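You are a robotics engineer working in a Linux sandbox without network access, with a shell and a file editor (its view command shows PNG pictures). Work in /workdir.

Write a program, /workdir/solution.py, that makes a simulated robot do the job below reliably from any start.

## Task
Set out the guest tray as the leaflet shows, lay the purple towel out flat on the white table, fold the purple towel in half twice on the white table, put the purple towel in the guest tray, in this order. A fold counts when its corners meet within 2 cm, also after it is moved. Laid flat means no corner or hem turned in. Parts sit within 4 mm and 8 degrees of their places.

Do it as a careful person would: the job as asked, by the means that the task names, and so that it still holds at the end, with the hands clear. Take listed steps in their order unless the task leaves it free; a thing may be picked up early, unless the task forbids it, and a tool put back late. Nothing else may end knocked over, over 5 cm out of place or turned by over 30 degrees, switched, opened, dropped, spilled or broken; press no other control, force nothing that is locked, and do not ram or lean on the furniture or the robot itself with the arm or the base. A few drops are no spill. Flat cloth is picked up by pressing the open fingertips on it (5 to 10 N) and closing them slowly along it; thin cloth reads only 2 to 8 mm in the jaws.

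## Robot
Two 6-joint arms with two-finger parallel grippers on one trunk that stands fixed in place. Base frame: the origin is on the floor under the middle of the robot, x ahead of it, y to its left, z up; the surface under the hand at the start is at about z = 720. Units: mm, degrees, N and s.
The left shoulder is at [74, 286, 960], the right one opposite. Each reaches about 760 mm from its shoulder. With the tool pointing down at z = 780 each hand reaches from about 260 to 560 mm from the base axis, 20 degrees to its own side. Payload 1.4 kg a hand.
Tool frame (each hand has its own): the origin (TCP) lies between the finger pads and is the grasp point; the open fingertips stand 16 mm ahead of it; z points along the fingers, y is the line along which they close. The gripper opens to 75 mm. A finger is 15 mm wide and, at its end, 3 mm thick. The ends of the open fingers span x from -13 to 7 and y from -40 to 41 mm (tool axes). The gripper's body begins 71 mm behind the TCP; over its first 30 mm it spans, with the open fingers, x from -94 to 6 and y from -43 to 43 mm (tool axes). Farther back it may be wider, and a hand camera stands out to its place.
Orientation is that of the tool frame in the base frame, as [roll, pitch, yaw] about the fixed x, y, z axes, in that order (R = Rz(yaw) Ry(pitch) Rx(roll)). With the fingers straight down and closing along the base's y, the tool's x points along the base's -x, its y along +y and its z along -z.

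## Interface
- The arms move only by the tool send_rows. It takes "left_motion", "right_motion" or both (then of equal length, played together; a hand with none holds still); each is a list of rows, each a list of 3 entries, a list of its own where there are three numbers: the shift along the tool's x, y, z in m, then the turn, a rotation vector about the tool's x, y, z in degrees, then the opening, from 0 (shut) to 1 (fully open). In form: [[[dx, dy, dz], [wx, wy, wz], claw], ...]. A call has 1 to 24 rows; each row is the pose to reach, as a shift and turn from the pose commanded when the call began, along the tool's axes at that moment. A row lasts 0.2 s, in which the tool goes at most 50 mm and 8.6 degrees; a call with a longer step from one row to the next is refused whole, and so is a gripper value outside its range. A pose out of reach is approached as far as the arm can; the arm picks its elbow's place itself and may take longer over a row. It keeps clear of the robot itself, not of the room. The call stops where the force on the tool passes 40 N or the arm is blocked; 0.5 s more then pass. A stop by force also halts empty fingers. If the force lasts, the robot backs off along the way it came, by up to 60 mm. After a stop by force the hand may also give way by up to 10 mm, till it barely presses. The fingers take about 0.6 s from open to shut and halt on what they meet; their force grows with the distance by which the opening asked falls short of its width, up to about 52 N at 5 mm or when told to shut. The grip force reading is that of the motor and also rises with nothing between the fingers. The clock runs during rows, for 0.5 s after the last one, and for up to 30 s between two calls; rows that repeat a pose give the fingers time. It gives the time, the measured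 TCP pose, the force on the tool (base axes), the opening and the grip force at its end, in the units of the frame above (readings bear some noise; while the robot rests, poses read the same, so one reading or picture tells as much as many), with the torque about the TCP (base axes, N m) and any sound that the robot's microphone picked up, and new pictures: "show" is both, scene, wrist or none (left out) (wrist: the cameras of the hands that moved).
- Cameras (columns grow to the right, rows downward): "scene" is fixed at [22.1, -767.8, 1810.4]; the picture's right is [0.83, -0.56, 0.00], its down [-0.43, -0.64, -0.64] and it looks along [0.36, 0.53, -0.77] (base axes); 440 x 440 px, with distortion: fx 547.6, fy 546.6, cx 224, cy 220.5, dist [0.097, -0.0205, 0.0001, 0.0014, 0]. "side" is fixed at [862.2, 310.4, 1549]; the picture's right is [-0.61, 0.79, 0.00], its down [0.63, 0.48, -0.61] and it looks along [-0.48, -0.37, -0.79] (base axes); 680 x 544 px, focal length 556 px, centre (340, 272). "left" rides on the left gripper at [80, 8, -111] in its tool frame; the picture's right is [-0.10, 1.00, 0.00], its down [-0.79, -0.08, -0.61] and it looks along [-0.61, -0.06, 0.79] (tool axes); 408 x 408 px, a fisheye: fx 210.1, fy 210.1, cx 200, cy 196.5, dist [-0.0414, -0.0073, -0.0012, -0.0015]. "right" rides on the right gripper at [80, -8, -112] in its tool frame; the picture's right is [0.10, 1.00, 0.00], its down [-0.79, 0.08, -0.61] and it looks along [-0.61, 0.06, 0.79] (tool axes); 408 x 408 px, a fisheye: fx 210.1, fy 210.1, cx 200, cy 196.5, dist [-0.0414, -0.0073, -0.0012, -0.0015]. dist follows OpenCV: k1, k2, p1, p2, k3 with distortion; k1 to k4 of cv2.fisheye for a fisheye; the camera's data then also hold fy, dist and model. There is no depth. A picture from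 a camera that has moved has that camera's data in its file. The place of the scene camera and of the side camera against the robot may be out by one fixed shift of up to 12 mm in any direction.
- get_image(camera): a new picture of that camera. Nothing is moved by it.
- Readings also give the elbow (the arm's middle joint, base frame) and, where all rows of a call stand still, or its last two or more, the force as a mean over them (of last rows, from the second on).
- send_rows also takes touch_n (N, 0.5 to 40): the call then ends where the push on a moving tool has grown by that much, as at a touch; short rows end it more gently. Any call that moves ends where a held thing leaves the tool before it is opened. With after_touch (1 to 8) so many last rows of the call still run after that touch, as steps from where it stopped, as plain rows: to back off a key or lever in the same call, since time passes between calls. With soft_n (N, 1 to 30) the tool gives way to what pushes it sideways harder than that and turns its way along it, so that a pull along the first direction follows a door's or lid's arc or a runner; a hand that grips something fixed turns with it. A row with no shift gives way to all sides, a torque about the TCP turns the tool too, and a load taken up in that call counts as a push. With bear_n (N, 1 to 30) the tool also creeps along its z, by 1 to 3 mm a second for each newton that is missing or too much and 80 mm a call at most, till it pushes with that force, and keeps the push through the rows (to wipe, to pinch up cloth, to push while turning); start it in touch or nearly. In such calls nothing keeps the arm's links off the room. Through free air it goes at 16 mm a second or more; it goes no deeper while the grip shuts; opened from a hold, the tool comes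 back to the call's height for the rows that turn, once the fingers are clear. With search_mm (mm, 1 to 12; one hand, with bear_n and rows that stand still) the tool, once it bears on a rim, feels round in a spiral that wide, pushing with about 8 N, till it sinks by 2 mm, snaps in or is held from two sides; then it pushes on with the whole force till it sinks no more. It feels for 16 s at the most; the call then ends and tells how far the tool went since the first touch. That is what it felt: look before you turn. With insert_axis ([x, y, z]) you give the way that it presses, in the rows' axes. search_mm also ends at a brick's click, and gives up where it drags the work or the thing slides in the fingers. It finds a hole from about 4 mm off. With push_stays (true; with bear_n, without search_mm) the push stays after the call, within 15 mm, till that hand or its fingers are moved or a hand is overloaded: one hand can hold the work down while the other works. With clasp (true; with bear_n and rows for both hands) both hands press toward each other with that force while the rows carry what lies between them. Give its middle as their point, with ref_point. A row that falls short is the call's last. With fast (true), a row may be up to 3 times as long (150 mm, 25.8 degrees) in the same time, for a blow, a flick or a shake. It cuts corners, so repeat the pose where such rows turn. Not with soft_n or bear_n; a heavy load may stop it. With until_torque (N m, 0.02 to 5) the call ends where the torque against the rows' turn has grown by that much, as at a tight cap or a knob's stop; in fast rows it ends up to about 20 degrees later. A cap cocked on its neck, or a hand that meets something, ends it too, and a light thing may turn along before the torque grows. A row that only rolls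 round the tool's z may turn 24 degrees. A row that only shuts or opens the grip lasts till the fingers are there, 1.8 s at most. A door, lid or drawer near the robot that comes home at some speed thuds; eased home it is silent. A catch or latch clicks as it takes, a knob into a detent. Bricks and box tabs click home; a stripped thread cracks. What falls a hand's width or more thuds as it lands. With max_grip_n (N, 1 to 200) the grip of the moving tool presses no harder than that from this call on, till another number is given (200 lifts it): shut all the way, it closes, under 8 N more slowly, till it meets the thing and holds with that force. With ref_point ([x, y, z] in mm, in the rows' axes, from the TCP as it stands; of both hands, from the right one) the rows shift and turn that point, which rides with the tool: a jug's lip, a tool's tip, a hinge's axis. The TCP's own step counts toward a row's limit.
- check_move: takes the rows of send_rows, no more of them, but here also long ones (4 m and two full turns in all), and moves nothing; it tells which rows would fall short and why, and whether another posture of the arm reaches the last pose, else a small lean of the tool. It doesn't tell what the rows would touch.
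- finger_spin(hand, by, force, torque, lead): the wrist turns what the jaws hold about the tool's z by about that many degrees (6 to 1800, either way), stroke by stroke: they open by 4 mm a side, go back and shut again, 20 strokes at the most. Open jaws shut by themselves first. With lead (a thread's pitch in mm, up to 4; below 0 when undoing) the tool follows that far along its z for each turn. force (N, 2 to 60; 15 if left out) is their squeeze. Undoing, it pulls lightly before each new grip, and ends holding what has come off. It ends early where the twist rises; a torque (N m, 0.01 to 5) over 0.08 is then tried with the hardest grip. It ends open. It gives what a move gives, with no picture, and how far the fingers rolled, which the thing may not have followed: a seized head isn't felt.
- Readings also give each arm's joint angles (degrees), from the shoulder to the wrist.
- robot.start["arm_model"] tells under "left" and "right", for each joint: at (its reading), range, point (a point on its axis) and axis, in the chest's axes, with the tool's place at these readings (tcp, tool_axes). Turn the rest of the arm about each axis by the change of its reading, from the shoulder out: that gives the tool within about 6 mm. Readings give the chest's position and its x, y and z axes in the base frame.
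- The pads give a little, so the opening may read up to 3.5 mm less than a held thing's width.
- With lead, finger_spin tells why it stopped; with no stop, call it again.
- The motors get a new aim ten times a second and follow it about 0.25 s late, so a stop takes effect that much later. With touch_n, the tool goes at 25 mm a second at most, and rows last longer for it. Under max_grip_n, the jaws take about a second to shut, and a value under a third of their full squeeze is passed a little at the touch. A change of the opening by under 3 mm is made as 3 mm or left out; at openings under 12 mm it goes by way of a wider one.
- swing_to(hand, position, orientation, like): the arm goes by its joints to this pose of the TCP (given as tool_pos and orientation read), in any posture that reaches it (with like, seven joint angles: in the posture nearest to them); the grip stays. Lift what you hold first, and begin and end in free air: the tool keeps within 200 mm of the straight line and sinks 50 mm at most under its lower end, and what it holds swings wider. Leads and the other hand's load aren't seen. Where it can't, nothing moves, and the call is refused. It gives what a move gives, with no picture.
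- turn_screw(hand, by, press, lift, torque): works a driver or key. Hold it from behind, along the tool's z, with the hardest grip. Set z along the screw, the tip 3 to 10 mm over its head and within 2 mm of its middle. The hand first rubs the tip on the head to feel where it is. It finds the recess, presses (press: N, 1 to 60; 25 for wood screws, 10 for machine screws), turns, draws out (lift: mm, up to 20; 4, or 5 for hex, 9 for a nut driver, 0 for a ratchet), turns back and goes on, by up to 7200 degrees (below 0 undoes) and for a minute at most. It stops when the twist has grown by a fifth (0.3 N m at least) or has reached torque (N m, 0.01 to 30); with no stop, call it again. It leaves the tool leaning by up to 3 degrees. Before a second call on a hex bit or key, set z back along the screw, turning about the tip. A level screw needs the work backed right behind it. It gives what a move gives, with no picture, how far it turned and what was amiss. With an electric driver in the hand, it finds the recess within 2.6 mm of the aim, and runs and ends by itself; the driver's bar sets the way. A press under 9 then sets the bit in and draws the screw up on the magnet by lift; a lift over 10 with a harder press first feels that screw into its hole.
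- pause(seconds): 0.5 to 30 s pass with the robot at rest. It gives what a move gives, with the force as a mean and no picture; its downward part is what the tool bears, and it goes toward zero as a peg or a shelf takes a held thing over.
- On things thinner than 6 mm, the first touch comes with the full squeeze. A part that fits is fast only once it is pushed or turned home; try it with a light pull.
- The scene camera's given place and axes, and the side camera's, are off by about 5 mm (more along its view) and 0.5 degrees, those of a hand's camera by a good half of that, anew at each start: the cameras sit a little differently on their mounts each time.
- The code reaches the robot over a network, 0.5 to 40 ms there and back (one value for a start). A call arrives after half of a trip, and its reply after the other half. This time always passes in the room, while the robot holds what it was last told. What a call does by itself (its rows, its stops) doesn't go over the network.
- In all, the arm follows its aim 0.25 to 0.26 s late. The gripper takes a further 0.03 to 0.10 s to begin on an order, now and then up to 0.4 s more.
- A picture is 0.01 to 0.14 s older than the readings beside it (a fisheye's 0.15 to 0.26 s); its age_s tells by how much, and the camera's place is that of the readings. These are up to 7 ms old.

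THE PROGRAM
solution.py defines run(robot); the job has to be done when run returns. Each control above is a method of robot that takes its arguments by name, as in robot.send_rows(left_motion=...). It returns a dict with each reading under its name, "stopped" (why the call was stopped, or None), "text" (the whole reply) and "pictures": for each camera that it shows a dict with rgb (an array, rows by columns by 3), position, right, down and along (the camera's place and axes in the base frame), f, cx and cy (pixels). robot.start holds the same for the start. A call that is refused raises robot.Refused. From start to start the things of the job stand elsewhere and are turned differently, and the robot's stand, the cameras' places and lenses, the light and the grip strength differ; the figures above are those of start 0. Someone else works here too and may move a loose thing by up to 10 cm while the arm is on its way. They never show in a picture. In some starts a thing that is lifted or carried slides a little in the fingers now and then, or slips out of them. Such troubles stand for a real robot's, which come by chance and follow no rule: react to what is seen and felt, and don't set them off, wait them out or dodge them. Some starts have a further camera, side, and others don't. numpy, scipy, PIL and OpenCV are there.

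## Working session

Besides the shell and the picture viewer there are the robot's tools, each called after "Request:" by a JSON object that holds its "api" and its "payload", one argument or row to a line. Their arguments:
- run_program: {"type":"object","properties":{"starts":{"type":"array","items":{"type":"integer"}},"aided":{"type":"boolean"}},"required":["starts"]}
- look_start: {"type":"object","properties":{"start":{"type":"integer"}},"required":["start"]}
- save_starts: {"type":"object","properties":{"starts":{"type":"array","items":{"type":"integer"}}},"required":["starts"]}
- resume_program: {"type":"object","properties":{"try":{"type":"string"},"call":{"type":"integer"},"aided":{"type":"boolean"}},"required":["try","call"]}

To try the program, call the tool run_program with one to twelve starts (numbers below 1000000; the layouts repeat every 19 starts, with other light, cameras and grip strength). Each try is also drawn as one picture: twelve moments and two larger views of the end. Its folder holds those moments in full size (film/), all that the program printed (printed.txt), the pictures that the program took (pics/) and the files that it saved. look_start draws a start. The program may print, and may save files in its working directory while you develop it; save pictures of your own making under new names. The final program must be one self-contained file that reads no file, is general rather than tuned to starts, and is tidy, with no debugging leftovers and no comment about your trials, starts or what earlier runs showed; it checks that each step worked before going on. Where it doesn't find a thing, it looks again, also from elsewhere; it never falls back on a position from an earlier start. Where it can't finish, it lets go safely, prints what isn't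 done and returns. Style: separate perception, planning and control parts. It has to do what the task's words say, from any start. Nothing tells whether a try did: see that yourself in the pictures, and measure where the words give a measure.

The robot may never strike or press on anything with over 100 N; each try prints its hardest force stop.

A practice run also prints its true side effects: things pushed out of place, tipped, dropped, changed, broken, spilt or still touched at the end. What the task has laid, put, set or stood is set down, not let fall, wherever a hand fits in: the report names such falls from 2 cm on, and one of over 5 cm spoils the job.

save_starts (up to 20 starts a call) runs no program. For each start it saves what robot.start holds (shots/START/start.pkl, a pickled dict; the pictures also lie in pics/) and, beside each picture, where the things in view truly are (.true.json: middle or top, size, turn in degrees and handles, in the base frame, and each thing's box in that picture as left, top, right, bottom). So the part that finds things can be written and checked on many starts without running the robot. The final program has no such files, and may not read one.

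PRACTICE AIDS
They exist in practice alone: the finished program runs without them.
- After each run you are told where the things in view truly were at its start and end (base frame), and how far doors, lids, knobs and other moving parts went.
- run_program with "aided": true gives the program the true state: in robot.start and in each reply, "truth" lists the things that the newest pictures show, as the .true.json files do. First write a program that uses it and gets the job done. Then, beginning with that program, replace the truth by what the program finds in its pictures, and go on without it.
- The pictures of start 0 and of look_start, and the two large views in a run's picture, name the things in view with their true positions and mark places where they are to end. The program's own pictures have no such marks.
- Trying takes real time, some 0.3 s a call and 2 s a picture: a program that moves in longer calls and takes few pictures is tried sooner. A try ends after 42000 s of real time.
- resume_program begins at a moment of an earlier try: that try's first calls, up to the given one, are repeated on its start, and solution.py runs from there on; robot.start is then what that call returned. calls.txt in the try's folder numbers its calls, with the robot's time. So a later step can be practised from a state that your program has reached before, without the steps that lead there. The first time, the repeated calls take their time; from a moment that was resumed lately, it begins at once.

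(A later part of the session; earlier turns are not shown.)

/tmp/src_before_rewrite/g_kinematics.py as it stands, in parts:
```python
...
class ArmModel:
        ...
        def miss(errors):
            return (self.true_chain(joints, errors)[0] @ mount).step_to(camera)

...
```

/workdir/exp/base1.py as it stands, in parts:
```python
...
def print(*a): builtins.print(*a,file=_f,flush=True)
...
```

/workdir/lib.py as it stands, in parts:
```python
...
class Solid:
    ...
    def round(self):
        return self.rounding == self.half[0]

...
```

```bash
cd /workdir; cat src/e_parts.py; cat src/b_shapes_parts.py
```

```text
# =============================================================================
# Perception: the parts
# =============================================================================

STANDING = vec(12.0, 12.0, 0.05, 0.05, 0.05, 12.0)
RESTING = vec(8.0, 8.0, 4.0, 8.0, 8.0, 12.0)
IN_FINGERS = vec(4.0, 0.4, 3.0, 0.5, 3.0, 0.5)
HELD_BY_WALL = vec(4.0, 0.4, 3.0, 0.5, 0.4, 0.5)


def standing_solids(tray, parts):
    """(pose, solid) of the tray's walls and of those parts whose place is known."""
    x, y = TRAY_HALF - TRAY_WALL / 2
    walls = [((0, at), (TRAY_HALF[0], TRAY_WALL / 2)) for at in (-y, DIVIDER_Y, y)]
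    walls += [((at, 0), (TRAY_WALL / 2, TRAY_HALF[1])) for at in (-x, x)]
    return ([(tray @ on_floor(middle, z=BOARD), Solid(half, 0.0, TRAY_TOP - BOARD)) for middle, half in walls]
            + [(part.pose, part.shape) for part in parts if part.pose is not None])


def tilt_of(pose):
    return math.degrees(math.acos(np.clip(pose.R[2, 2], -1, 1)))


def silhouette(shape, eye, spacing, sunk=0.0):
    """Points on the outlines of a shape's pieces as they are seen from `eye`, their directions, and their paints.

    What is lower than `sunk` is hidden by the rim of a seat.
    """
    along = unit(UP * shape.height / 2 - eye)
    right = unit(np.cross(along, [0.3, 0.9, 0.1]))
    axes = np.array([right, np.cross(along, right), along]).T

    def flat(points):
        local = (points - eye) @ axes
        return local[:, :2] / np.maximum(local[:, 2:], 5.0)

    outline, in_front = [], []
    for paint, contours in sorted(shape.pieces, key=lambda piece: abs(np.mean(piece[1], axis=0)[0] - eye[2])):
        corners = np.vstack([shape.contour(max(z, sunk), inset) for z, inset in contours])
        corners = corners[cv2.convexHull(flat(corners).astype(np.float32), returnPoints=False)[:, 0]]
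        sides = np.roll(corners, -1, axis=0) - corners
        hull = flat(corners)
        hull_sides = np.roll(hull, -1, axis=0) - hull
        lengths = np.linalg.norm(hull_sides, axis=1) + 1e-12
        marks = np.arange(0.0, lengths.sum(), spacing)
        index = np.searchsorted(np.cumsum(lengths), marks, side="right")
        points = corners[index] + sides[index] * (1 - (np.cumsum(lengths)[index] - marks) / lengths[index])[:, None]
        shown = np.ones(len(points), bool)
        for normals, offsets in in_front if paint != "glass" else ():
            shown &= (flat(points) @ normals.T - offsets).max(axis=1) > spacing / 2
        normals = np.c_[hull_sides[:, 1], -hull_sides[:, 0]] / lengths[:, None]
        if paint != "glass":
            in_front.append((normals, np.sum(normals * hull, axis=1)))
        outline += [(point, unit(side), paint) for point, side in zip(points[shown], sides[index][shown])]
    return [np.array(column) for column in zip(*outline)]


@dataclass
class Sighting:
    """A part's pose in a picture, with the number of outline points that bear it out and of those in sight."""

    pose: Pose
    agreeing: int
    in_sight: int
    usual_share: float

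    @property
    def merit(self):
        return self.agreeing - self.usual_share * self.in_sight

    @property
    def sure(self):
        return self.agreeing > 22 and self.merit > 0


def fit_part(sights, part, pose, spread, reaches, frame=None):
    """The pose near the given one that the pictures show; `spread` is how far it may be off, in that frame.

    Without a frame the part is taken to rest on something.
    """
    rests, frame = frame is None, frame or Pose(pose.outward(UP * part.shape.height / 2))
    local = frame.inverse() @ pose

    def pose_at(values):
        return frame @ Pose().nudged(values) @ local

    def edges_at(values):
        traces, normals, in_sight, rates = zip(*[sight.edges(part, pose_at, values) for sight in sights])
        cuts = np.cumsum([len(own) for own in normals])[:-1]
        return (lambda v: np.vstack([pixels_at(v) for pixels_at in traces]), np.vstack(normals), np.concatenate(in_sight),
                lambda spots: np.vstack([rate(own) for rate, own in zip(rates, np.split(spots, cuts))]))

    fit = fit_edges(edges_at, spread, reaches)
    pose = pose_at(fit.values)
    if rests and spread[2] > 1:
        pose = max(sights, key=lambda sight: sight.view.shows(sight.view.project(pose.p[None]))[0]).above_floor(part, pose)
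    return Sighting(pose, fit.agreeing, fit.in_sight, {JAR: 0.27, BOTTLE: 0.38}.get(part.shape, 0.5))


class PartSight:
    """Finds parts in one picture, by laying their outlines on the edges of their paints."""

    def __init__(self, view, scene, parts):
        self.view, self.scene, self.parts = view, scene, parts
        self.pale = ((view.saturation < np.interp(view.value, (70, 130), (0.09, 0.17))) & (view.value > 62)).astype(np.float32)
        whiteness = view.rgb.min(axis=2)
        milkiness = 0.4 * cv2.GaussianBlur(whiteness, (0, 0), 0.8) - 250 * view.saturation
        anything = np.ones_like(self.pale)
        self.paints = {"white": (whiteness, self.pale, 1 - self.pale), "pads": (milkiness, self.pale, anything),
                       "glass": (milkiness, (view.saturation > 0.07).astype(np.float32), anything)}

    def paint(self, paint, part):
        """How much of a paint each pixel has, which pixels are of it, and which may be next to it."""
        name = part.name if paint == "colour" else paint
        if name not in self.paints:
            mask = self.view.coloured(part.hue, *part.hue_range)
            self.paints[name] = self.view.rgb @ np.cos(np.radians(part.hue - vec(0, 120, 240))).astype(np.float32), mask, 1 - mask
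        return self.paints[name]

    def blocked(self, points, part):
        """Which of these points lie behind another part or a wall of the tray."""
        ways = self.view.camera.p - points
        rays = points[:, None] + ways[:, None] / np.linalg.norm(ways, axis=1)[:, None, None] * np.arange(3.0, 130, 7)[:, None]
        solids = standing_solids(self.scene.tray, [other for other in self.parts if other is not part])
        return np.any([solid.distance(pose.inward(rays)).min(axis=1) < 1.0 for pose, solid in solids], axis=0)

    def edges(self, part, pose_at, values):
        """The part's outline at pose_at(values), as fit_edges wants it."""
        view, now = self.view, pose_at(values)
        off_seat = self.scene.tray.inward(now.p) - part.seat
        sunk = part.depth - max(off_seat[2], 0) - 1 if norm(off_seat[:2]) < 8 and part.base is None else 0.0
        points, ways, painted = silhouette(part.shape, now.inward(view.camera.p), 2.0 / view.focal[0], sunk)
        pixels = view.project(now.outward(points))
        normals = outward_normals(pixels, view.project(now.outward(points + 0.3 * ways)))
        in_sight = view.shows(pixels) & view.shows(pixels + 2 * normals) & ~self.blocked(now.outward(points), part)

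        def rate(spots):
            rating = np.zeros(spots.shape[:2])
            for paint in set(painted):
                amount, mask, beside = self.paint(paint, part)
                own = painted == paint
                at, out = spots[own], normals[own, None]
                inside, outside = sample(amount, at - 2.2 * out), sample(amount, at + 2.2 * out)
                apart = (sample(beside, at + 2.2 * out) > 0.5) | (outside < 0.72 * inside)
                step = sample(amount, at - 0.9 * out) - sample(amount, at + 0.9 * out)
                rating[own] = (step - 5) * (sample(mask, at - 2.2 * out) > 0.5) * apart
            return rating

        return lambda v: view.project(pose_at(v).outward(points)), normals, in_sight, rate

    def fit(self, part, pose, spread, reaches, frame=None):
        return fit_part([self], part, pose, spread, reaches, frame)

    def candidates(self, part, z, count):
        """Places at this height where the picture shows a spot of the part's paint and size."""
        view, cell = self.view, 3.0
        flat = np.stack(np.meshgrid(np.arange(-240.0, 215, cell), np.arange(-350.0, 260, cell), indexing="ij"), axis=-1)
        grid = self.scene.board.outward(np.dstack([flat, np.full(flat.shape[:2], z)]))
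        pixels = view.project(grid)
        evidence = sample(self.pale if part.hue is None else self.paint("colour", part)[1], pixels) * view.shows(pixels)
        if part.hue is None:
            evidence *= np.all(np.abs(self.scene.board.inward(view.on_plane(pixels, BOARD))[..., :2]) < BOARD_HALF - 4, axis=-1)
        elif part.shape is LID:
            evidence *= np.any(np.abs(self.scene.tray.inward(view.on_plane(pixels, TRAY_TOP - 8))[..., :2]) > TRAY_HALF + 8, axis=-1)
        blur = min(part.shape.half) / cell * 0.55
        spots = cv2.GaussianBlur(evidence, (0, 0), blur) - 0.5 * cv2.GaussianBlur(evidence, (0, 0), 2.5 * blur)
        peaks = np.argwhere((spots == ndimage.maximum_filter(spots, 9)) & (spots > 0.12))
        return [grid[i, j] for i, j in sorted(peaks, key=lambda peak: -spots[tuple(peak)])[:count]]

    def floor_at(self, place):
        in_tray = np.all(np.abs(self.scene.tray.inward(place)[:2]) < TRAY_HALF)
        return TRAY_FLOOR if in_tray else BOARD if np.all(np.abs(self.scene.board.inward(place)[:2]) < BOARD_HALF) else TABLE

    def above_floor(self, part, pose):
        """The pose drawn toward the camera till nothing of the part is under the floor."""
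        depth = max(self.floor_at(point) - point[2] for point in pose.outward(part_points(part.shape)))
        way = self.view.camera.p - pose.p
        return pose.shifted(way / way[2] * max(depth - 1, 0))

    def standing(self, part):
        """Sightings of a part that stands upright anywhere, the best first."""
        shape = part.shape
        yaws = (0.0,) if shape.round else np.arange(0.0, 180.0, 22.5)
        sightings = [self.fit(part, on_floor(place, yaw, self.floor_at(place)), STANDING, (10, 7, 5, 3, 2))
                     for place in self.candidates(part, BOARD + 0.7 * shape.height, 4) for yaw in yaws]
        return sorted(sightings, key=lambda sighting: -sighting.merit)

    def toppled(self, part):
        """Sightings of a part that lies or leans anywhere, the best first."""
        shape = part.shape
        tilts = (0.0, 15.0) if shape.height < 50 else (30.0, 60.0, 88.0)
        sightings = []
        for place in self.candidates(part, TRAY_TOP, 2):
            for axes in [turn([0, 0, yaw]) @ turn([0, tilt, 0]) for tilt in tilts for yaw in range(0, 360, 30)]:
                middle = place + unit(self.view.camera.p - place) * 25 * max(axes[2, 2] - 0.3, 0) * (shape.height > 50)
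                sightings.append(self.fit(part, Pose(middle - axes[:, 2] * 0.65 * shape.height, axes), 2 * RESTING, (12, 8, 5)))
        sightings = sorted(sightings, key=lambda sighting: -sighting.merit)[:8]
        sightings = [self.fit(part, sighting.pose, 2 * RESTING, (7, 5, 3, 2, 2)) for sighting in sightings]
        return sorted(sightings, key=lambda sighting: -sighting.merit)

    def on_level(self, pose):
        return tilt_of(pose) < 1 and abs(pose.p[2] - self.floor_at(pose.p)) < 1

    def freedom(self, pose):
        return STANDING if self.on_level(pose) else RESTING

    def near(self, part, pose):
        """The part at this pose, or near there."""
        return self.fit(part, pose, self.freedom(pose), (8, 5, 3, 2, 2))

    def vacant(self, part, pose):
        """Whether no other part is known to be there."""
        middle = pose.outward(UP * part.shape.height / 2)
        return all(other.shape.distance(other.pose.inward(middle)) > 6 for other in others_of(part, self.parts) if other.pose)

    def as_before(self, part):
        return [] if part.pose is None else [self.near(part, part.pose)]

    def in_fingers(self, part, held):
        """The part as the fingers have it, given how they had it before; it may have slid."""
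        hand, spread = self.view.hand, HELD_BY_WALL if part.shape is DISH else IN_FINGERS
        slides = [vec(0, 0, 0), UP * -7, UP * -14, UP * -22]
        sightings = [self.fit(part, (hand @ held).shifted(slide), spread, (7, 5, 3, 2, 2), hand) for slide in slides]
        return max(sightings, key=lambda sighting: sighting.merit * (1.1 if sighting is sightings[0] else 1))


def locate(part, sights, least_if_moved, may_lean):
    """The pose of a part that several pictures together bear out best; None if they bear out none."""
    most, best = 12.0, None
    for search in (PartSight.as_before, PartSight.standing, PartSight.toppled):
        for found in [found for sight in sights for found in search(sight, part)[:2] if found.sure and sight.vacant(part, found.pose)]:
            seen = fit_part(sights, part, found.pose, sights[0].freedom(found.pose), (5, 3, 2, 2))
            if seen.merit > most:
                most, best = seen.merit, seen.pose
        trace("  locate", part.name, search.__name__, round(most), best and best.p)  #dev
        if best is not None and not may_lean and (most > 24 or part.shape is not BOTTLE):
            break
        most = max(most if best is None else 1.15 * most + 3, least_if_moved)
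    return best
@dataclass(frozen=True)
class Solid:
    """A box with rounded upright edges, or a cylinder, in a frame in the middle of its foot."""

    half: tuple
    rounding: float
    height: float

    @property
    def round(self):
        return self.rounding == self.half[0]

    def contour(self, z, inset=0.0, step=10.0):
        """Points all round at this height, so far inside the outer face."""
        angles = np.radians(np.arange(step / 2, 360.0, step))
        ways = np.c_[np.cos(angles), np.sin(angles)]
        flat = ways * max(self.rounding - inset, 0) + np.sign(ways) * (np.array(self.half) - max(self.rounding, inset))
        return np.c_[flat, np.full(len(flat), z)]

    def distance(self, points):
        """How far these points are outside of it."""
        flat = np.abs(points[..., :2]) - (np.array(self.half) - self.rounding)
        aside = np.linalg.norm(np.maximum(flat, 0), axis=-1) + np.minimum(flat.max(axis=-1), 0) - self.rounding
        beyond = np.abs(points[..., 2] - self.height / 2) - self.height / 2
        return np.hypot(np.maximum(aside, 0), np.maximum(beyond, 0)) + np.minimum(np.maximum(aside, beyond), 0)


@dataclass(frozen=True)
class Shape(Solid):
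    """A kind of part: its convex pieces as (paint, (height, inset) of their contours), and how it is held."""

    pieces: tuple
    grip: tuple
    grip_width: float
    openings: tuple


BOTTLE = Shape((15.5, 15.5), 15.5, 85.0,
               (("colour", ((0, 0.5), (2, 0), (18.5, 0))), ("white", ((18.5, 0), (49, 0))),
                ("colour", ((49, 0), (59, 0), (66, 1.3), (70, 5))), ("white", ((70, 5), (85, 5)))),
               (0.0, 0.0, 46.0), 31.0, (60.0, 46.0, 38.0))
DISH = Shape((39.7, 27.5), 9.0, 16.0, (("white", ((15.9, 0.5), (16, 0.5))), ("white", ((0, 2.7), (2, 1.7), (15.9, 0.5)))),
             (37.5, 0.0, 22.0), 4.0, (26.0, 16.0))
SOAP = Shape((31.2, 18.6), 6.7, 23.0, (("colour", ((2, 4.5), (3.3, 1.3), (6.5, 0), (18.5, 0), (21.7, 1.3), (23, 4.5))),),
             (0.0, 0.0, 30.5), 62.0, (75.0, 69.0))
JAR = Shape((24.2, 24.2), 24.2, 56.5, (("pads", ((3, 5.2), (43, 5.2))), ("glass", ((0, 0), (56.5, 0)))),
            (0.0, 0.0, 43.0), 48.0, (72.0, 62.0))
LID = Shape((24.5, 24.5), 24.5, 18.0, (("colour", ((6, 0), (17, 0), (18, 1))),), (0.0, 0.0, 21.0), 49.0, (72.0, 62.0))


@dataclass(eq=False)
class Part:
    """A part with its seat in the tray's frame, and its pose where it was last seen.

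    `depth` is how far it sinks below the rim of its seat, `hue_range` how far its colour may be from `hue`,
    and its least saturation. `base` is the part that it is set on, if any.
    """

    name: str
    shape: Shape
    seat: np.ndarray
    depth: float
    hue: float = None
    hue_range: tuple = None
    base: "Part" = None
    pose: Pose = None


def part_points(shape):
    return np.vstack([shape.contour(z, step=30.0) for z in np.linspace(0, shape.height, 4)])


def others_of(part, parts):
    """All but this part, the one that it is set on, and the one that is set on it."""
    return [other for other in parts if part not in (other, other.base) and other is not part.base]


def leaflet_parts():
    """The parts in the order in which the leaflet has them set out."""
    rings = [at_height(ring, TRAY_FLOOR) for ring in BOTTLE_RINGS]
    dish = Part("soap dish", DISH, at_height(DISH_FRAME, TRAY_FLOOR), 5.0)
    jar = Part("jar", JAR, at_height(JAR_RING, TRAY_FLOOR), 12.0)
    return [Part("shampoo bottle", BOTTLE, rings[0], 14.0, 106, (20, 0.28)),
            Part("conditioner bottle", BOTTLE, rings[1], 14.0, 218, (24, 0.28)),
            Part("body wash bottle", BOTTLE, rings[2], 14.0, 20, (8, 0.42)),
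            Part("lotion bottle", BOTTLE, rings[3], 14.0, 343, (22, 0.2)),
            dish, Part("soap", SOAP, dish.seat + UP * 5, 11.0, 52, (8, 0.35), dish),
            jar, Part("lid", LID, jar.seat + UP * 49.5, 6.5, 35, (8, 0.22), jar)]
```

```bash
cd /workdir; cat src/i0_part_plan.py; python - <<'E'
import re,glob
for fn in sorted(glob.glob('/workdir/runs/0[45][512]_start*/out.txt')):
    if not re.search('045|051|052',fn): continue
    o=open(fn).read();i=o.rfind('plan soap hand');L=o[i:].split('\n');k=next(k for k,l in enumerate(L) if ' open ' in l)
    ld=[l for l in L[:k] if '  load ' in l]
    print(fn[14:17],fn[-11:-8],L[0].split('hand')[1][:8],[re.search(r'\[.*?\]',l)[0] for l in ld],re.search(r'open (\S+)',L[k])[1],end=' ;; ' if int(fn[-9])%2 else '\n')
E
```

```text
# =============================================================================
# Planning: the parts
# =============================================================================

MOST_LEAN = 62.0
EASING_OPENING = 36.0


def hand_points(opening):
    """Points over the fingers, the gripper's body and its camera, in the tool frame."""
    points = []
    for z in np.arange(FINGERTIP, -66.0, -6.0):
        back = min(np.interp(-z, -FINGER_Z, FINGER_BACK_X), -12.0)
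        thick = max(np.interp(-z, -FINGER_Z, FINGER_OUTER_Y), 3.0)
        points += [(x, side * (opening / 2 + y), z) for x in np.linspace(back, FINGER_FRONT_X - 2, 3 + int(-back / 14))
                   for y in (0, thick) for side in (1, -1)]
    points += [(x, y, -71) for x in np.linspace(-94, 10, 8) for y in np.linspace(-50, 50, 7)]
    points += [(x, y, -94) for x in np.linspace(30, 105, 6) for y in np.linspace(-30, 30, 5)]
    points += [(-94, y, z) for y in np.linspace(-45, 45, 5) for z in np.arange(-91, -200, -20)]
    points += [(x, y, -160) for x in (-40, 20, 105) for y in (-50, 0, 50)]
    return np.array(points, float)


def clear_of_trunk(hand):
    """How far the gripper keeps in front of the robot's trunk, with room to turn."""
    points = hand.outward([(x, y, z) for x in (-94, 105) for y in (-42, 42) for z in (-90, -200)])
    return np.maximum(points[:, 0] - 178, np.abs(points[:, 1]) - 470).min()


def clear_of_pedestal(hand):
    """How far the gripper keeps off the block that the trunk stands on."""
    x, y, z = hand.outward([(x, y, z) for x in (-76, 8) for y in (-59, 59) for z in (-71, -110)]
                           + [(x, 0, z) for x in (50, 85) for z in (-105, -140)] + [(0, -40, 10), (0, 40, 10)]).T
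    return np.max([x - 170, np.abs(y) - 470, z - 875], axis=0).min()


def swing_of(model, hand):
    """The hand's yaw, counted through the middle of the range of its wrist."""
    outward = heading(hand.p - model.base)
    return outward + wrap(heading(hand.R[:, 1]) - 90 - outward)


def way_between(model, start, goal):
    """Poses from start to goal that turn the hand the way that its wrist can, and keep it clear of the trunk."""
    swing = swing_of(model, goal) - swing_of(model, start)
    unswung = Pose(goal.p, turn(UP * -swing) @ goal.R)
    count = 1 + int(max(abs(swing) / 20, norm(start.step_to(unswung)[3:]) / 20, norm(goal.p - start.p) / 60))
    poses = [start.blend(unswung, k / count).nudged(np.r_[0, 0, 0, UP * swing * k / count]) for k in range(1, count)]
    return [pose.shifted(vec(max(-clear_of_trunk(pose), 0), 0, 0)) for pose in poses] + [goal]


class Surroundings:
    """What the right hand and its load have to keep clear of. The leaflet leans behind the board and these points."""

    def __init__(self, scene, parts, before_leaflet=()):
        self.board, self.tray, self.bay_taken = scene.board, scene.tray, scene.bay_taken
        self.leaflet_x = max([BOARD_HALF[0] + 15] + [self.board.inward(point)[0] for point in before_leaflet])
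        self.things = standing_solids(scene.tray, parts)
        self.solids = self.things + [
            (scene.board.shifted(UP * (TABLE - 100)), Solid(BOARD_HALF + 500, 0.0, 100.0)),
            (scene.board.shifted(UP * TABLE), Solid(BOARD_HALF, 0.0, BOARD - TABLE)),
            (scene.tray.shifted(UP * BOARD), Solid(TRAY_HALF, 0.0, TRAY_FLOOR - BOARD))]
        self.solids += [(scene.tray @ on_floor(ring, z=TRAY_FLOOR), Solid((radius, radius), radius, 14.0))
                        for ring, radius in [(ring, 19.4) for ring in BOTTLE_RINGS] + [(JAR_RING, 28.2)]]
        self.solids.append((scene.tray @ on_floor(DISH_FRAME, z=TRAY_FLOOR), Solid(DISH_FRAME_HALF, 0.0, 4.0)))

    def distance(self, points):
        return min(solid.distance(pose.inward(points)).min() for pose, solid in self.solids)

    def gap(self, points):
        """The least distance of these points from the things and from the leaflet."""
        x, _, z = self.board.inward(points).T
        return min((self.leaflet_x + 0.5 * np.maximum(z - TABLE, 70) - x).min(), self.distance(points))

    def way_over(self, model, points, start, goal, margin):
        """Poses that take these points on the hand up, across at the least height that clears all, and down."""
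        way = [at_level(pose, 0.0) for pose in [start] + way_between(model, start, goal)]
        swept = np.vstack([a.blend(b, share).outward(points) for a, b in zip(way, way[1:]) for share in np.linspace(0, 1, 6)])
        z = min(start.p[2], goal.p[2])
        while z < 930 and self.distance(swept + UP * z) < margin:
            z += 5
        across = [at_level(pose, z) for pose in way]
        return [at_level(start, max(z, start.p[2]))] + across[1:-1] + [at_level(goal, max(z, goal.p[2])), goal]

    def free_spots(self, part):
        """Places away from where it is now where a part can be set aside, the roomiest first."""
        def crowding(spot):
            room = min(solid.distance(pose.inward(spot.p + UP * 12)) for pose, solid in self.things)
            return abs(spot.p[0] - 380) / 20 - min(room, 100.0) + max(100 - norm(spot.p - part.pose.p), 0) * upright

        upright = tilt_of(part.pose) < 40
        spots = [self.board @ on_floor((x, y), z=BOARD) for x in range(-90, 130, 20) for y in range(-200, -110, 20)]
        if not self.bay_taken:
            spots += [self.tray @ on_floor((x, y), z=TRAY_FLOOR) for x in range(-70, 90, 35) for y in (35, 70)]
        if part.hue is not None:
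            spots += [self.board @ on_floor((x, -305), z=TABLE) for x in range(-70, 90, 35)]
        return sorted(spots, key=crowding)[:9:3]

    def lying_spots(self, part, shoulder):
        """Poses to lay a toppled part down in, its top toward the shoulder: from there the hand can stand it up."""
        lying = Pose(vec(-part.shape.height / 2, 0, part.shape.half[0]), turn([0, 90, 0]))
        spots = [Pose(spot.p) @ on_floor((0, 0), heading(shoulder - spot.p) + askew) @ lying
                 for spot in self.free_spots(part)[:2] for askew in (0, 35, -35, 70, -70)]
        return [spot for spot in spots if tilt_of(part.pose) > 40 and norm(spot.R[:, 2] - part.pose.R[:, 2]) + norm(spot.p - part.pose.p) / 100 > 0.5]


@dataclass
class Grasp:
    """How the hand takes a part, in the part's frame, how wide it is there, with which opening, and where the part is to be set."""

    grip: Pose
    width: float
    opening: float
    target: Pose


def handling_cost(model, hand, gap):
    """What speaks against a pose of the hand that leaves this gap; infinite if it is ruled out."""
    if gap < 1.5 or clear_of_pedestal(hand) < -10 or lean_of(hand) > MOST_LEAN:
        return math.inf
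    room = min(model.room(hand), model.room(hand.shifted(UP * 80)))
    if room < 3:
        return math.inf
    askew = abs(swing_of(model, hand) - heading(hand.p - model.base))
    return 60 / (gap + 0.5) + 25 / room + askew / 60 + lean_of(hand) / 8 + max(8 - clear_of_pedestal(hand), 0) / 2


def spins(part, target, held, model, others):
    """(cost, pose) of the ways to turn a part that is held like this when it is set on the target, the best first."""
    points, choices = hand_points(release_opening(part)), []
    for spin in np.arange(0.0, 360.0, 15.0 if part.shape.round else 180.0):
        pose = target @ on_floor((0, 0), spin)
        hand = pose @ held.inverse()
        if abs(hand.R[2, 1]) < 0.25:
            choices.append((handling_cost(model, hand, min(others.gap(hand.outward(points)), 14.0)), pose))
    return sorted((choice for choice in choices if choice[0] < math.inf), key=lambda choice: choice[0])


def easing_strokes(model, seat):
    """Hand poses over the dish, in it, and pushing it a little beyond its seat to each side; the fingers' backs slope."""
    places = [(0, 0, 45)] + [(x, y, 10.5) for x, y in ((0, 0), (21, 0), (-21, 0), (0, 0), (0, -25), (0, 23), (0, 0))]
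    return [tips_level_at(model, seat.outward(place), seat.yaw - 90) for place in places]


def release_opening(part):
    return min(part.shape.grip_width + 13.0, FULL_OPENING)


def grips(part, crosswise):
    """(grip, width) of the ways to take a part; with `crosswise` also those that won't do at its seat.

    A hold is a point so far up from the shape's grip that lies so far ahead of the TCP.
    """
    shape, tilt = part.shape, tilt_of(part.pose)
    leans = (0, 8, -8, 16, -16, 24, -24, 32) if tilt < 12 else (0, 15, -15, 30, -30, 45, -45, 60, -60, 75, -75, 90, -90, 105, -105)
    if shape.height < 50:
        holds = [(-9, 9)]
    else:
        holds = [(0, 0)] if tilt < 40 else [(0, 0), (0, 9), (-16, 9), (14, 9), (-32, 11), (0, 13)]
    for lean in leans:
        for up, back in holds:
            for yaw in np.arange(0.0, 360.0, 15.0) if shape.round else (90.0, -90.0):
                for end in (0.0, 180.0) if shape is DISH else (0.0,):
                    grip = Pose(shape.grip + UP * up, hand_axes(yaw, lean)) @ Pose(UP * -back)
                    yield on_floor((0, 0), end) @ grip, shape.grip_width
        if crosswise and shape is SOAP:
            yield from [(Pose(shape.grip, hand_axes(yaw, lean)), 2 * shape.half[1]) for yaw in (0.0, 180.0)]


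def plan_grasps(part, target, model, others, crosswise):
    """The grasps that leave room both where the part is and at the target, the roomiest first."""
    shape, choices, at_target = part.shape, [], {}
    for grip, width in grips(part, crosswise):
        hand = part.pose @ grip
        kind = tuple(np.round(np.r_[grip.R[2], grip.p[2]], 2)) if shape.round else len(at_target)
        if abs(hand.R[2, 1]) > 0.2 or lean_of(hand) > MOST_LEAN or at_target.get(kind) == []:
            continue
        openings = [opening + width - shape.grip_width for opening in shape.openings]
        gaps = [min(others.gap(hand.outward(hand_points(opening))), (opening - width) / 2) for opening in openings]
        shut = others.gap(hand.outward(hand_points(width))) if max(gaps) > 1.5 else 0.0
        cost = handling_cost(model, hand, min(max(gaps), 2 * shut))
        if cost < math.inf and kind not in at_target:
            at_target[kind] = spins(part, target, grip.inverse(), model, others)
        if cost < math.inf and at_target[kind]:
            choices.append((cost + at_target[kind][0][0], Grasp(grip, width, openings[int(np.argmax(gaps))], at_target[kind][0][1])))
    return [grasp for _, grasp in sorted(choices, key=lambda choice: choice[0])]
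045 171  -92 0 7 ['[-13,-1,334]', '[-7,-1,323]'] 75.1 ;; 045 172  -89 0 7 ['[17,-1,331]', '[23,0,319]'] 74.6
045 173  -92 0 7 ['[-18,0,335]', '[-14,-1,325]'] 75.0 ;; 045 174  -91 24  ['[87,-1,285]', '[84,-1,289]'] 74.5
045 175  -92 0 7 ['[-21,-2,326]', '[-15,-1,308]'] 74.4 ;; 045 176  87 24 6 ['[-71,0,301]', '[-72,0,304]'] 74.5
045 177  -93 0 7 ['[-23,-1,308]', '[-18,0,295]'] 74.6 ;; 045 178  -91 0 7 ['[-17,-1,342]', '[-12,0,328]'] 75.0
045 179  -95 16  ['[-52,0,267]', '[-53,1,270]'] 74.9 ;; 045 180  -79 8 6 ['[-46,0,321]', '[-49,0,327]'] 75.0
045 181  -91 32  ['[118,4,262]', '[118,5,262]'] 74.9 ;; 045 182  -92 0 7 ['[-11,1,306]', '[-8,3,295]'] 74.9
051 190  -92 0 7 ['[-17,-1,308]', '[-14,-2,295]'] 74.9
051 191  -91 0 7 ['[-17,0,298]', '[-9,-1,281]'] 74.5 ;; 051 192  -91 0 7 ['[6,0,285]', '[8,-2,281]'] 74.5
051 193  -92 24  ['[95,0,266]', '[90,-1,272]'] 74.5 ;; 051 194  -92 0 7 ['[-28,1,319]', '[-29,1,320]'] 75.1
051 195  -91 0 7 ['[-14,-1,285]', '[-4,-1,266]'] 74.4 ;; 051 197  88 0 75 ['[-11,-1,312]', '[-9,-1,303]'] 75.0 ;; 051 199  -78 24  ['[73,3,308]', '[69,3,316]'] 75.0 ;; 051 200  -90 1 7 ['[-10,1,289]', '[-7,0,278]'] 75.1
051 205  -92 24  ['[85,0,276]', '[82,-1,281]'] 74.8 ;; 051 206  88 0 75 ['[-14,0,317]', '[-14,0,318]'] 74.5
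051 208  -6 0 75 ['[-17,-1,313]', '[-7,-2,290]'] 75.0
052 210  -92 0 7 ['[-12,-2,303]', '[-8,-2,294]'] 74.4
052 211  -91 0 7 ['[-30,1,296]', '[-12,-1,262]'] 74.5 ;; 052 212  -91 24  ['[88,0,272]', '[87,-1,274]'] 66.2
052 214  -91 0 7 ['[-2,0,307]', '[10,1,283]'] 74.5
052 215  -91 8 6 ['[21,0,297]', '[23,-1,294]'] 74.4 ;; 052 217  68 0 75 ['[-12,1,317]', '[-5,1,301]'] 75.0 ;; 052 218  -79 24  ['[71,1,315]', '[68,1,319]'] 75.1
052 220  -91 0 7 ['[-16,0,315]', '[-8,1,304]'] 75.0
052 221  -91 0 7 ['[4,0,302]', '[7,0,291]'] 75.0 ;; 052 222  -91 0 7 ['[-6,0,306]', '[-4,0,298]'] 74.5
052 223  -99 0 7 ['[-11,0,306]', '[-9,1,304]'] 75.0 ;; 052 226  -10 0 7 ['[-12,1,284]', '[-4,0,263]'] 74.4
```

```bash
cd /workdir; python - <<'E'
import re,glob,collections
import numpy as np
c=collections.defaultdict(list);miss=[]
for fn in sorted(glob.glob('/workdir/runs/0[45][512]_start*/out.txt')):
    if not re.search('045|051|052',fn): continue
    name=None;o=open(fn).read()
    for l in o.split('\n'):
        m=re.search(r'plan (.*?) hand',l)
        if m: name=m[1]
        m=re.search(r' check (\d+) (\d+)',l)
        if m: c[name.replace('shampoo ','').replace('conditioner ','').replace('body wash ','').replace('lotion ','')].append((round(int(m[1])/max(int(m[2]),1),2),int(m[2]),fn[-11:-8]))
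        m=re.search(r'locate (.*?) toppled \d+ None',l)
        if m: miss.append((fn[-11:-8],l.split()[0],m[1]))
for k,v in c.items(): print(k,len(v),sorted(v)[:5],min(x[1] for x in v))
print(miss)
E
grep -h TROUBLE runs/052_start*/out.txt; awk '/plan soap dish/{f=1} /plan soap hand/{f=0} f' runs/052_start215/out.txt | grep -v " ease \|locate\|bottle" | cut -c1-130;  awk '/plan soap dish/{f=1} /plan soap hand/{f=0} f' runs/052_start220/out.txt | grep -v " ease \|locate\|bottle" | cut -c1-130
```

```text
bottle 144 [(0.21, 273, '178'), (0.5, 181, '180'), (0.53, 159, '215'), (0.54, 155, '211'), (0.55, 154, '217')] 116
soap dish 40 [(0.64, 219, '220'), (0.68, 228, '220'), (0.69, 226, '193'), (0.7, 230, '215'), (0.7, 230, '215')] 215
soap 37 [(0.01, 137, '217'), (0.91, 34, '205'), (0.95, 66, '199'), (0.95, 66, '211'), (0.96, 69, '181')] 34
jar 36 [(0.58, 192, '218'), (0.59, 176, '220'), (0.59, 184, '179'), (0.6, 168, '214'), (0.6, 186, '192')] 162
lid 36 [(0.59, 164, '206'), (0.6, 164, '211'), (0.6, 166, '191'), (0.61, 166, '181'), (0.63, 163, '220')] 127
[('177', '#118', 'lotion bottle'), ('215', '#22', 'jar'), ('215', '#24', 'jar'), ('215', '#26', 'jar'), ('217', '#188', 'soap'), ('217', '#190', 'soap'), ('217', '#192', 'soap'), ('217', '#251', 'soap')]
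#175 t=331 w=1216 TROUBLE the soap dish doesn't sit in its place
#182 t=316 w=1109 TROUBLE the jar isn't where it was
#158 t=277 w=1015 TROUBLE the soap dish doesn't sit in its place
#138 t=271 w=1002 plan soap dish hand -88 0 26.0 to [298,-279,734] 0 0
#140 t=278 w=1016   lost jar 12 66
#140 t=278 w=1016   watch soap dish [-2,-16,0] | err [0,-1,0] seat [34,-97,-6] tilt 0
#142 t=280 w=1026   lost jar 17 113
#142 t=280 w=1026   watch soap dish [1,17,0] | err [0,1,0] seat [34,-97,-6] tilt 0
#147 t=287 w=1051 shut 3.6 [6,23,-3] | err [-2,1,0] seat [36,-97,-6] tilt 0
#151 t=292 w=1072   load 124 157 [2,-372,205] bias [-14,5,-7] | err [1,0,3] seat [0,-3,33] tilt 0
#153 t=294 w=1082   load 90 121 [-2,-371,207] bias [-6,8,2] | err [1,0,1] seat [1,0,14] tilt 0
#158 t=303 w=1120 down 1.9 [-12,0] [0,-1,3]
#160 t=305 w=1128 open 17.7 | err [1,1,0] seat [-2,0,0] tilt 4
#175 t=331 w=1216 check 162 230 | err [0,0,0] seat [0,0,0] tilt 0
#175 t=331 w=1216   seat soap dish [1,1,17] 3.5 0
#175 t=331 w=1216 TROUBLE the soap dish doesn't sit in its place
#181 t=342 w=1256   seat soap dish [5,-9,42] 2.0 0
#195 t=378 w=1364 check 161 230 | err [0,0,0] seat [0,0,0] tilt 0
#195 t=378 w=1364   seat soap dish [1,0,11] 2.7 1
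#120 t=214 w=794 plan soap dish hand -88 0 26.0 to [307,-275,734] 0 0
#123 t=224 w=819   watch soap dish [1,-15,0] | err [0,-1,0] seat [34,-97,-6] tilt 0
#125 t=226 w=827   watch soap dish [-9,5,0] | err [-1,0,0] seat [34,-97,-6] tilt 0
#131 t=234 w=853 shut 3.6 [8,-6,0] | err [0,1,0] seat [33,-98,-6] tilt 0
#135 t=239 w=877   load 107 137 [-4,-373,205] bias [-5,5,5] | err [1,1,2] seat [0,-2,33] tilt 1
#137 t=241 w=888   load 94 116 [-8,-373,206] bias [1,7,4] | err [0,0,1] seat [0,-1,13] tilt 1
#142 t=249 w=927 down 1.9 [-13,1] [0,-1,-1]
#144 t=251 w=936 open 18.6 | err [0,-1,3] seat [-1,1,0] tilt 0
#158 t=277 w=1015 check 141 219 | err [-1,-1,0] seat [1,1,0] tilt 0
#158 t=277 w=1015   seat soap dish [6,5,28] 4.9 -1
#158 t=277 w=1015 TROUBLE the soap dish doesn't sit in its place
#164 t=286 w=1046   seat soap dish [11,-7,53] 2.8 0
#178 t=320 w=1152 check 155 228 | err [0,1,0] seat [0,-1,0] tilt 0
#178 t=320 w=1152   seat soap dish [-1,-8,12] 2.9 1
```

```bash
cd /workdir && ls && wc -l src/*.py
```

```text
build.py
dbg.py
dry.py
dsum.sh
ed.py
exp
lastrun.py
lib.py
pics
pics.py
runs
shots
solution.py
src
start0
t1.py
t10.py
t100.py
t101.py
t102.py
t103.py
t104.py
t105.py
t106.py
t107.py
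t108.py
t109.py
t11.py
t110.py
t111.py
t112.py
t113.py
t114.py
t115.py
t116.py
t117.py
t118.py
t119.py
t12.py
t120.py
t121.py
t122.py
t123.py
t124.py
t125.py
t126.py
t127.py
t128.py
t129.py
t13.py
t130.py
t131.py
t132.py
t133.py
t14.py
t15.py
t16.py
t17.py
t18.py
t2.py
t20.py
t21.py
t22.py
t23.py
t24.py
t25.py
t26.py
t27.py
t28.py
t29.py
t3.py
t30.py
t31.py
t32.py
t33.py
t34.py
t35.py
t36.py
t37.py
t38.py
t39.py
t4.py
t40.py
t41.py
t42.py
t43.py
t44.py
t45.py
t46.py
t47.py
t48.py
t49.py
t5.py
t50.py
t51.py
t52.py
t53.py
t54.py
t55.py
t6.py
t60.py
t61.py
t62.py
t63.py
t64.py
t65.py
t66.py
t67.py
t68.py
t69.py
t7.py
t70.py
t71.py
t72.py
t73.py
t74.py
t75.py
t76.py
t77.py
t78.py
t8.py
t80.py
t81.py
t82.py
t83.py
t84.py
t85.py
t86.py
t87.py
t88.py
t89.py
t9.py
t90.py
t91.py
t92.py
t93.py
t94.py
t95.py
t96.py
t97.py
t98.py
t99.py
tmp
tools_mont.py
    96 src/a_geometry.py
    38 src/b_shapes.py
    90 src/b_shapes_parts.py
   182 src/c_camera.py
   100 src/d_tray.py
   241 src/e_parts.py
   167 src/f_towel.py
   126 src/g_kinematics.py
    55 src/h_plan.py
   188 src/i0_part_plan.py
   318 src/i_towel_plan.py
   226 src/j_control.py
   100 src/k_scene.py
   340 src/l_parts.py
   329 src/m_towel.py
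    28 src/z_run.py
  2624 total
```

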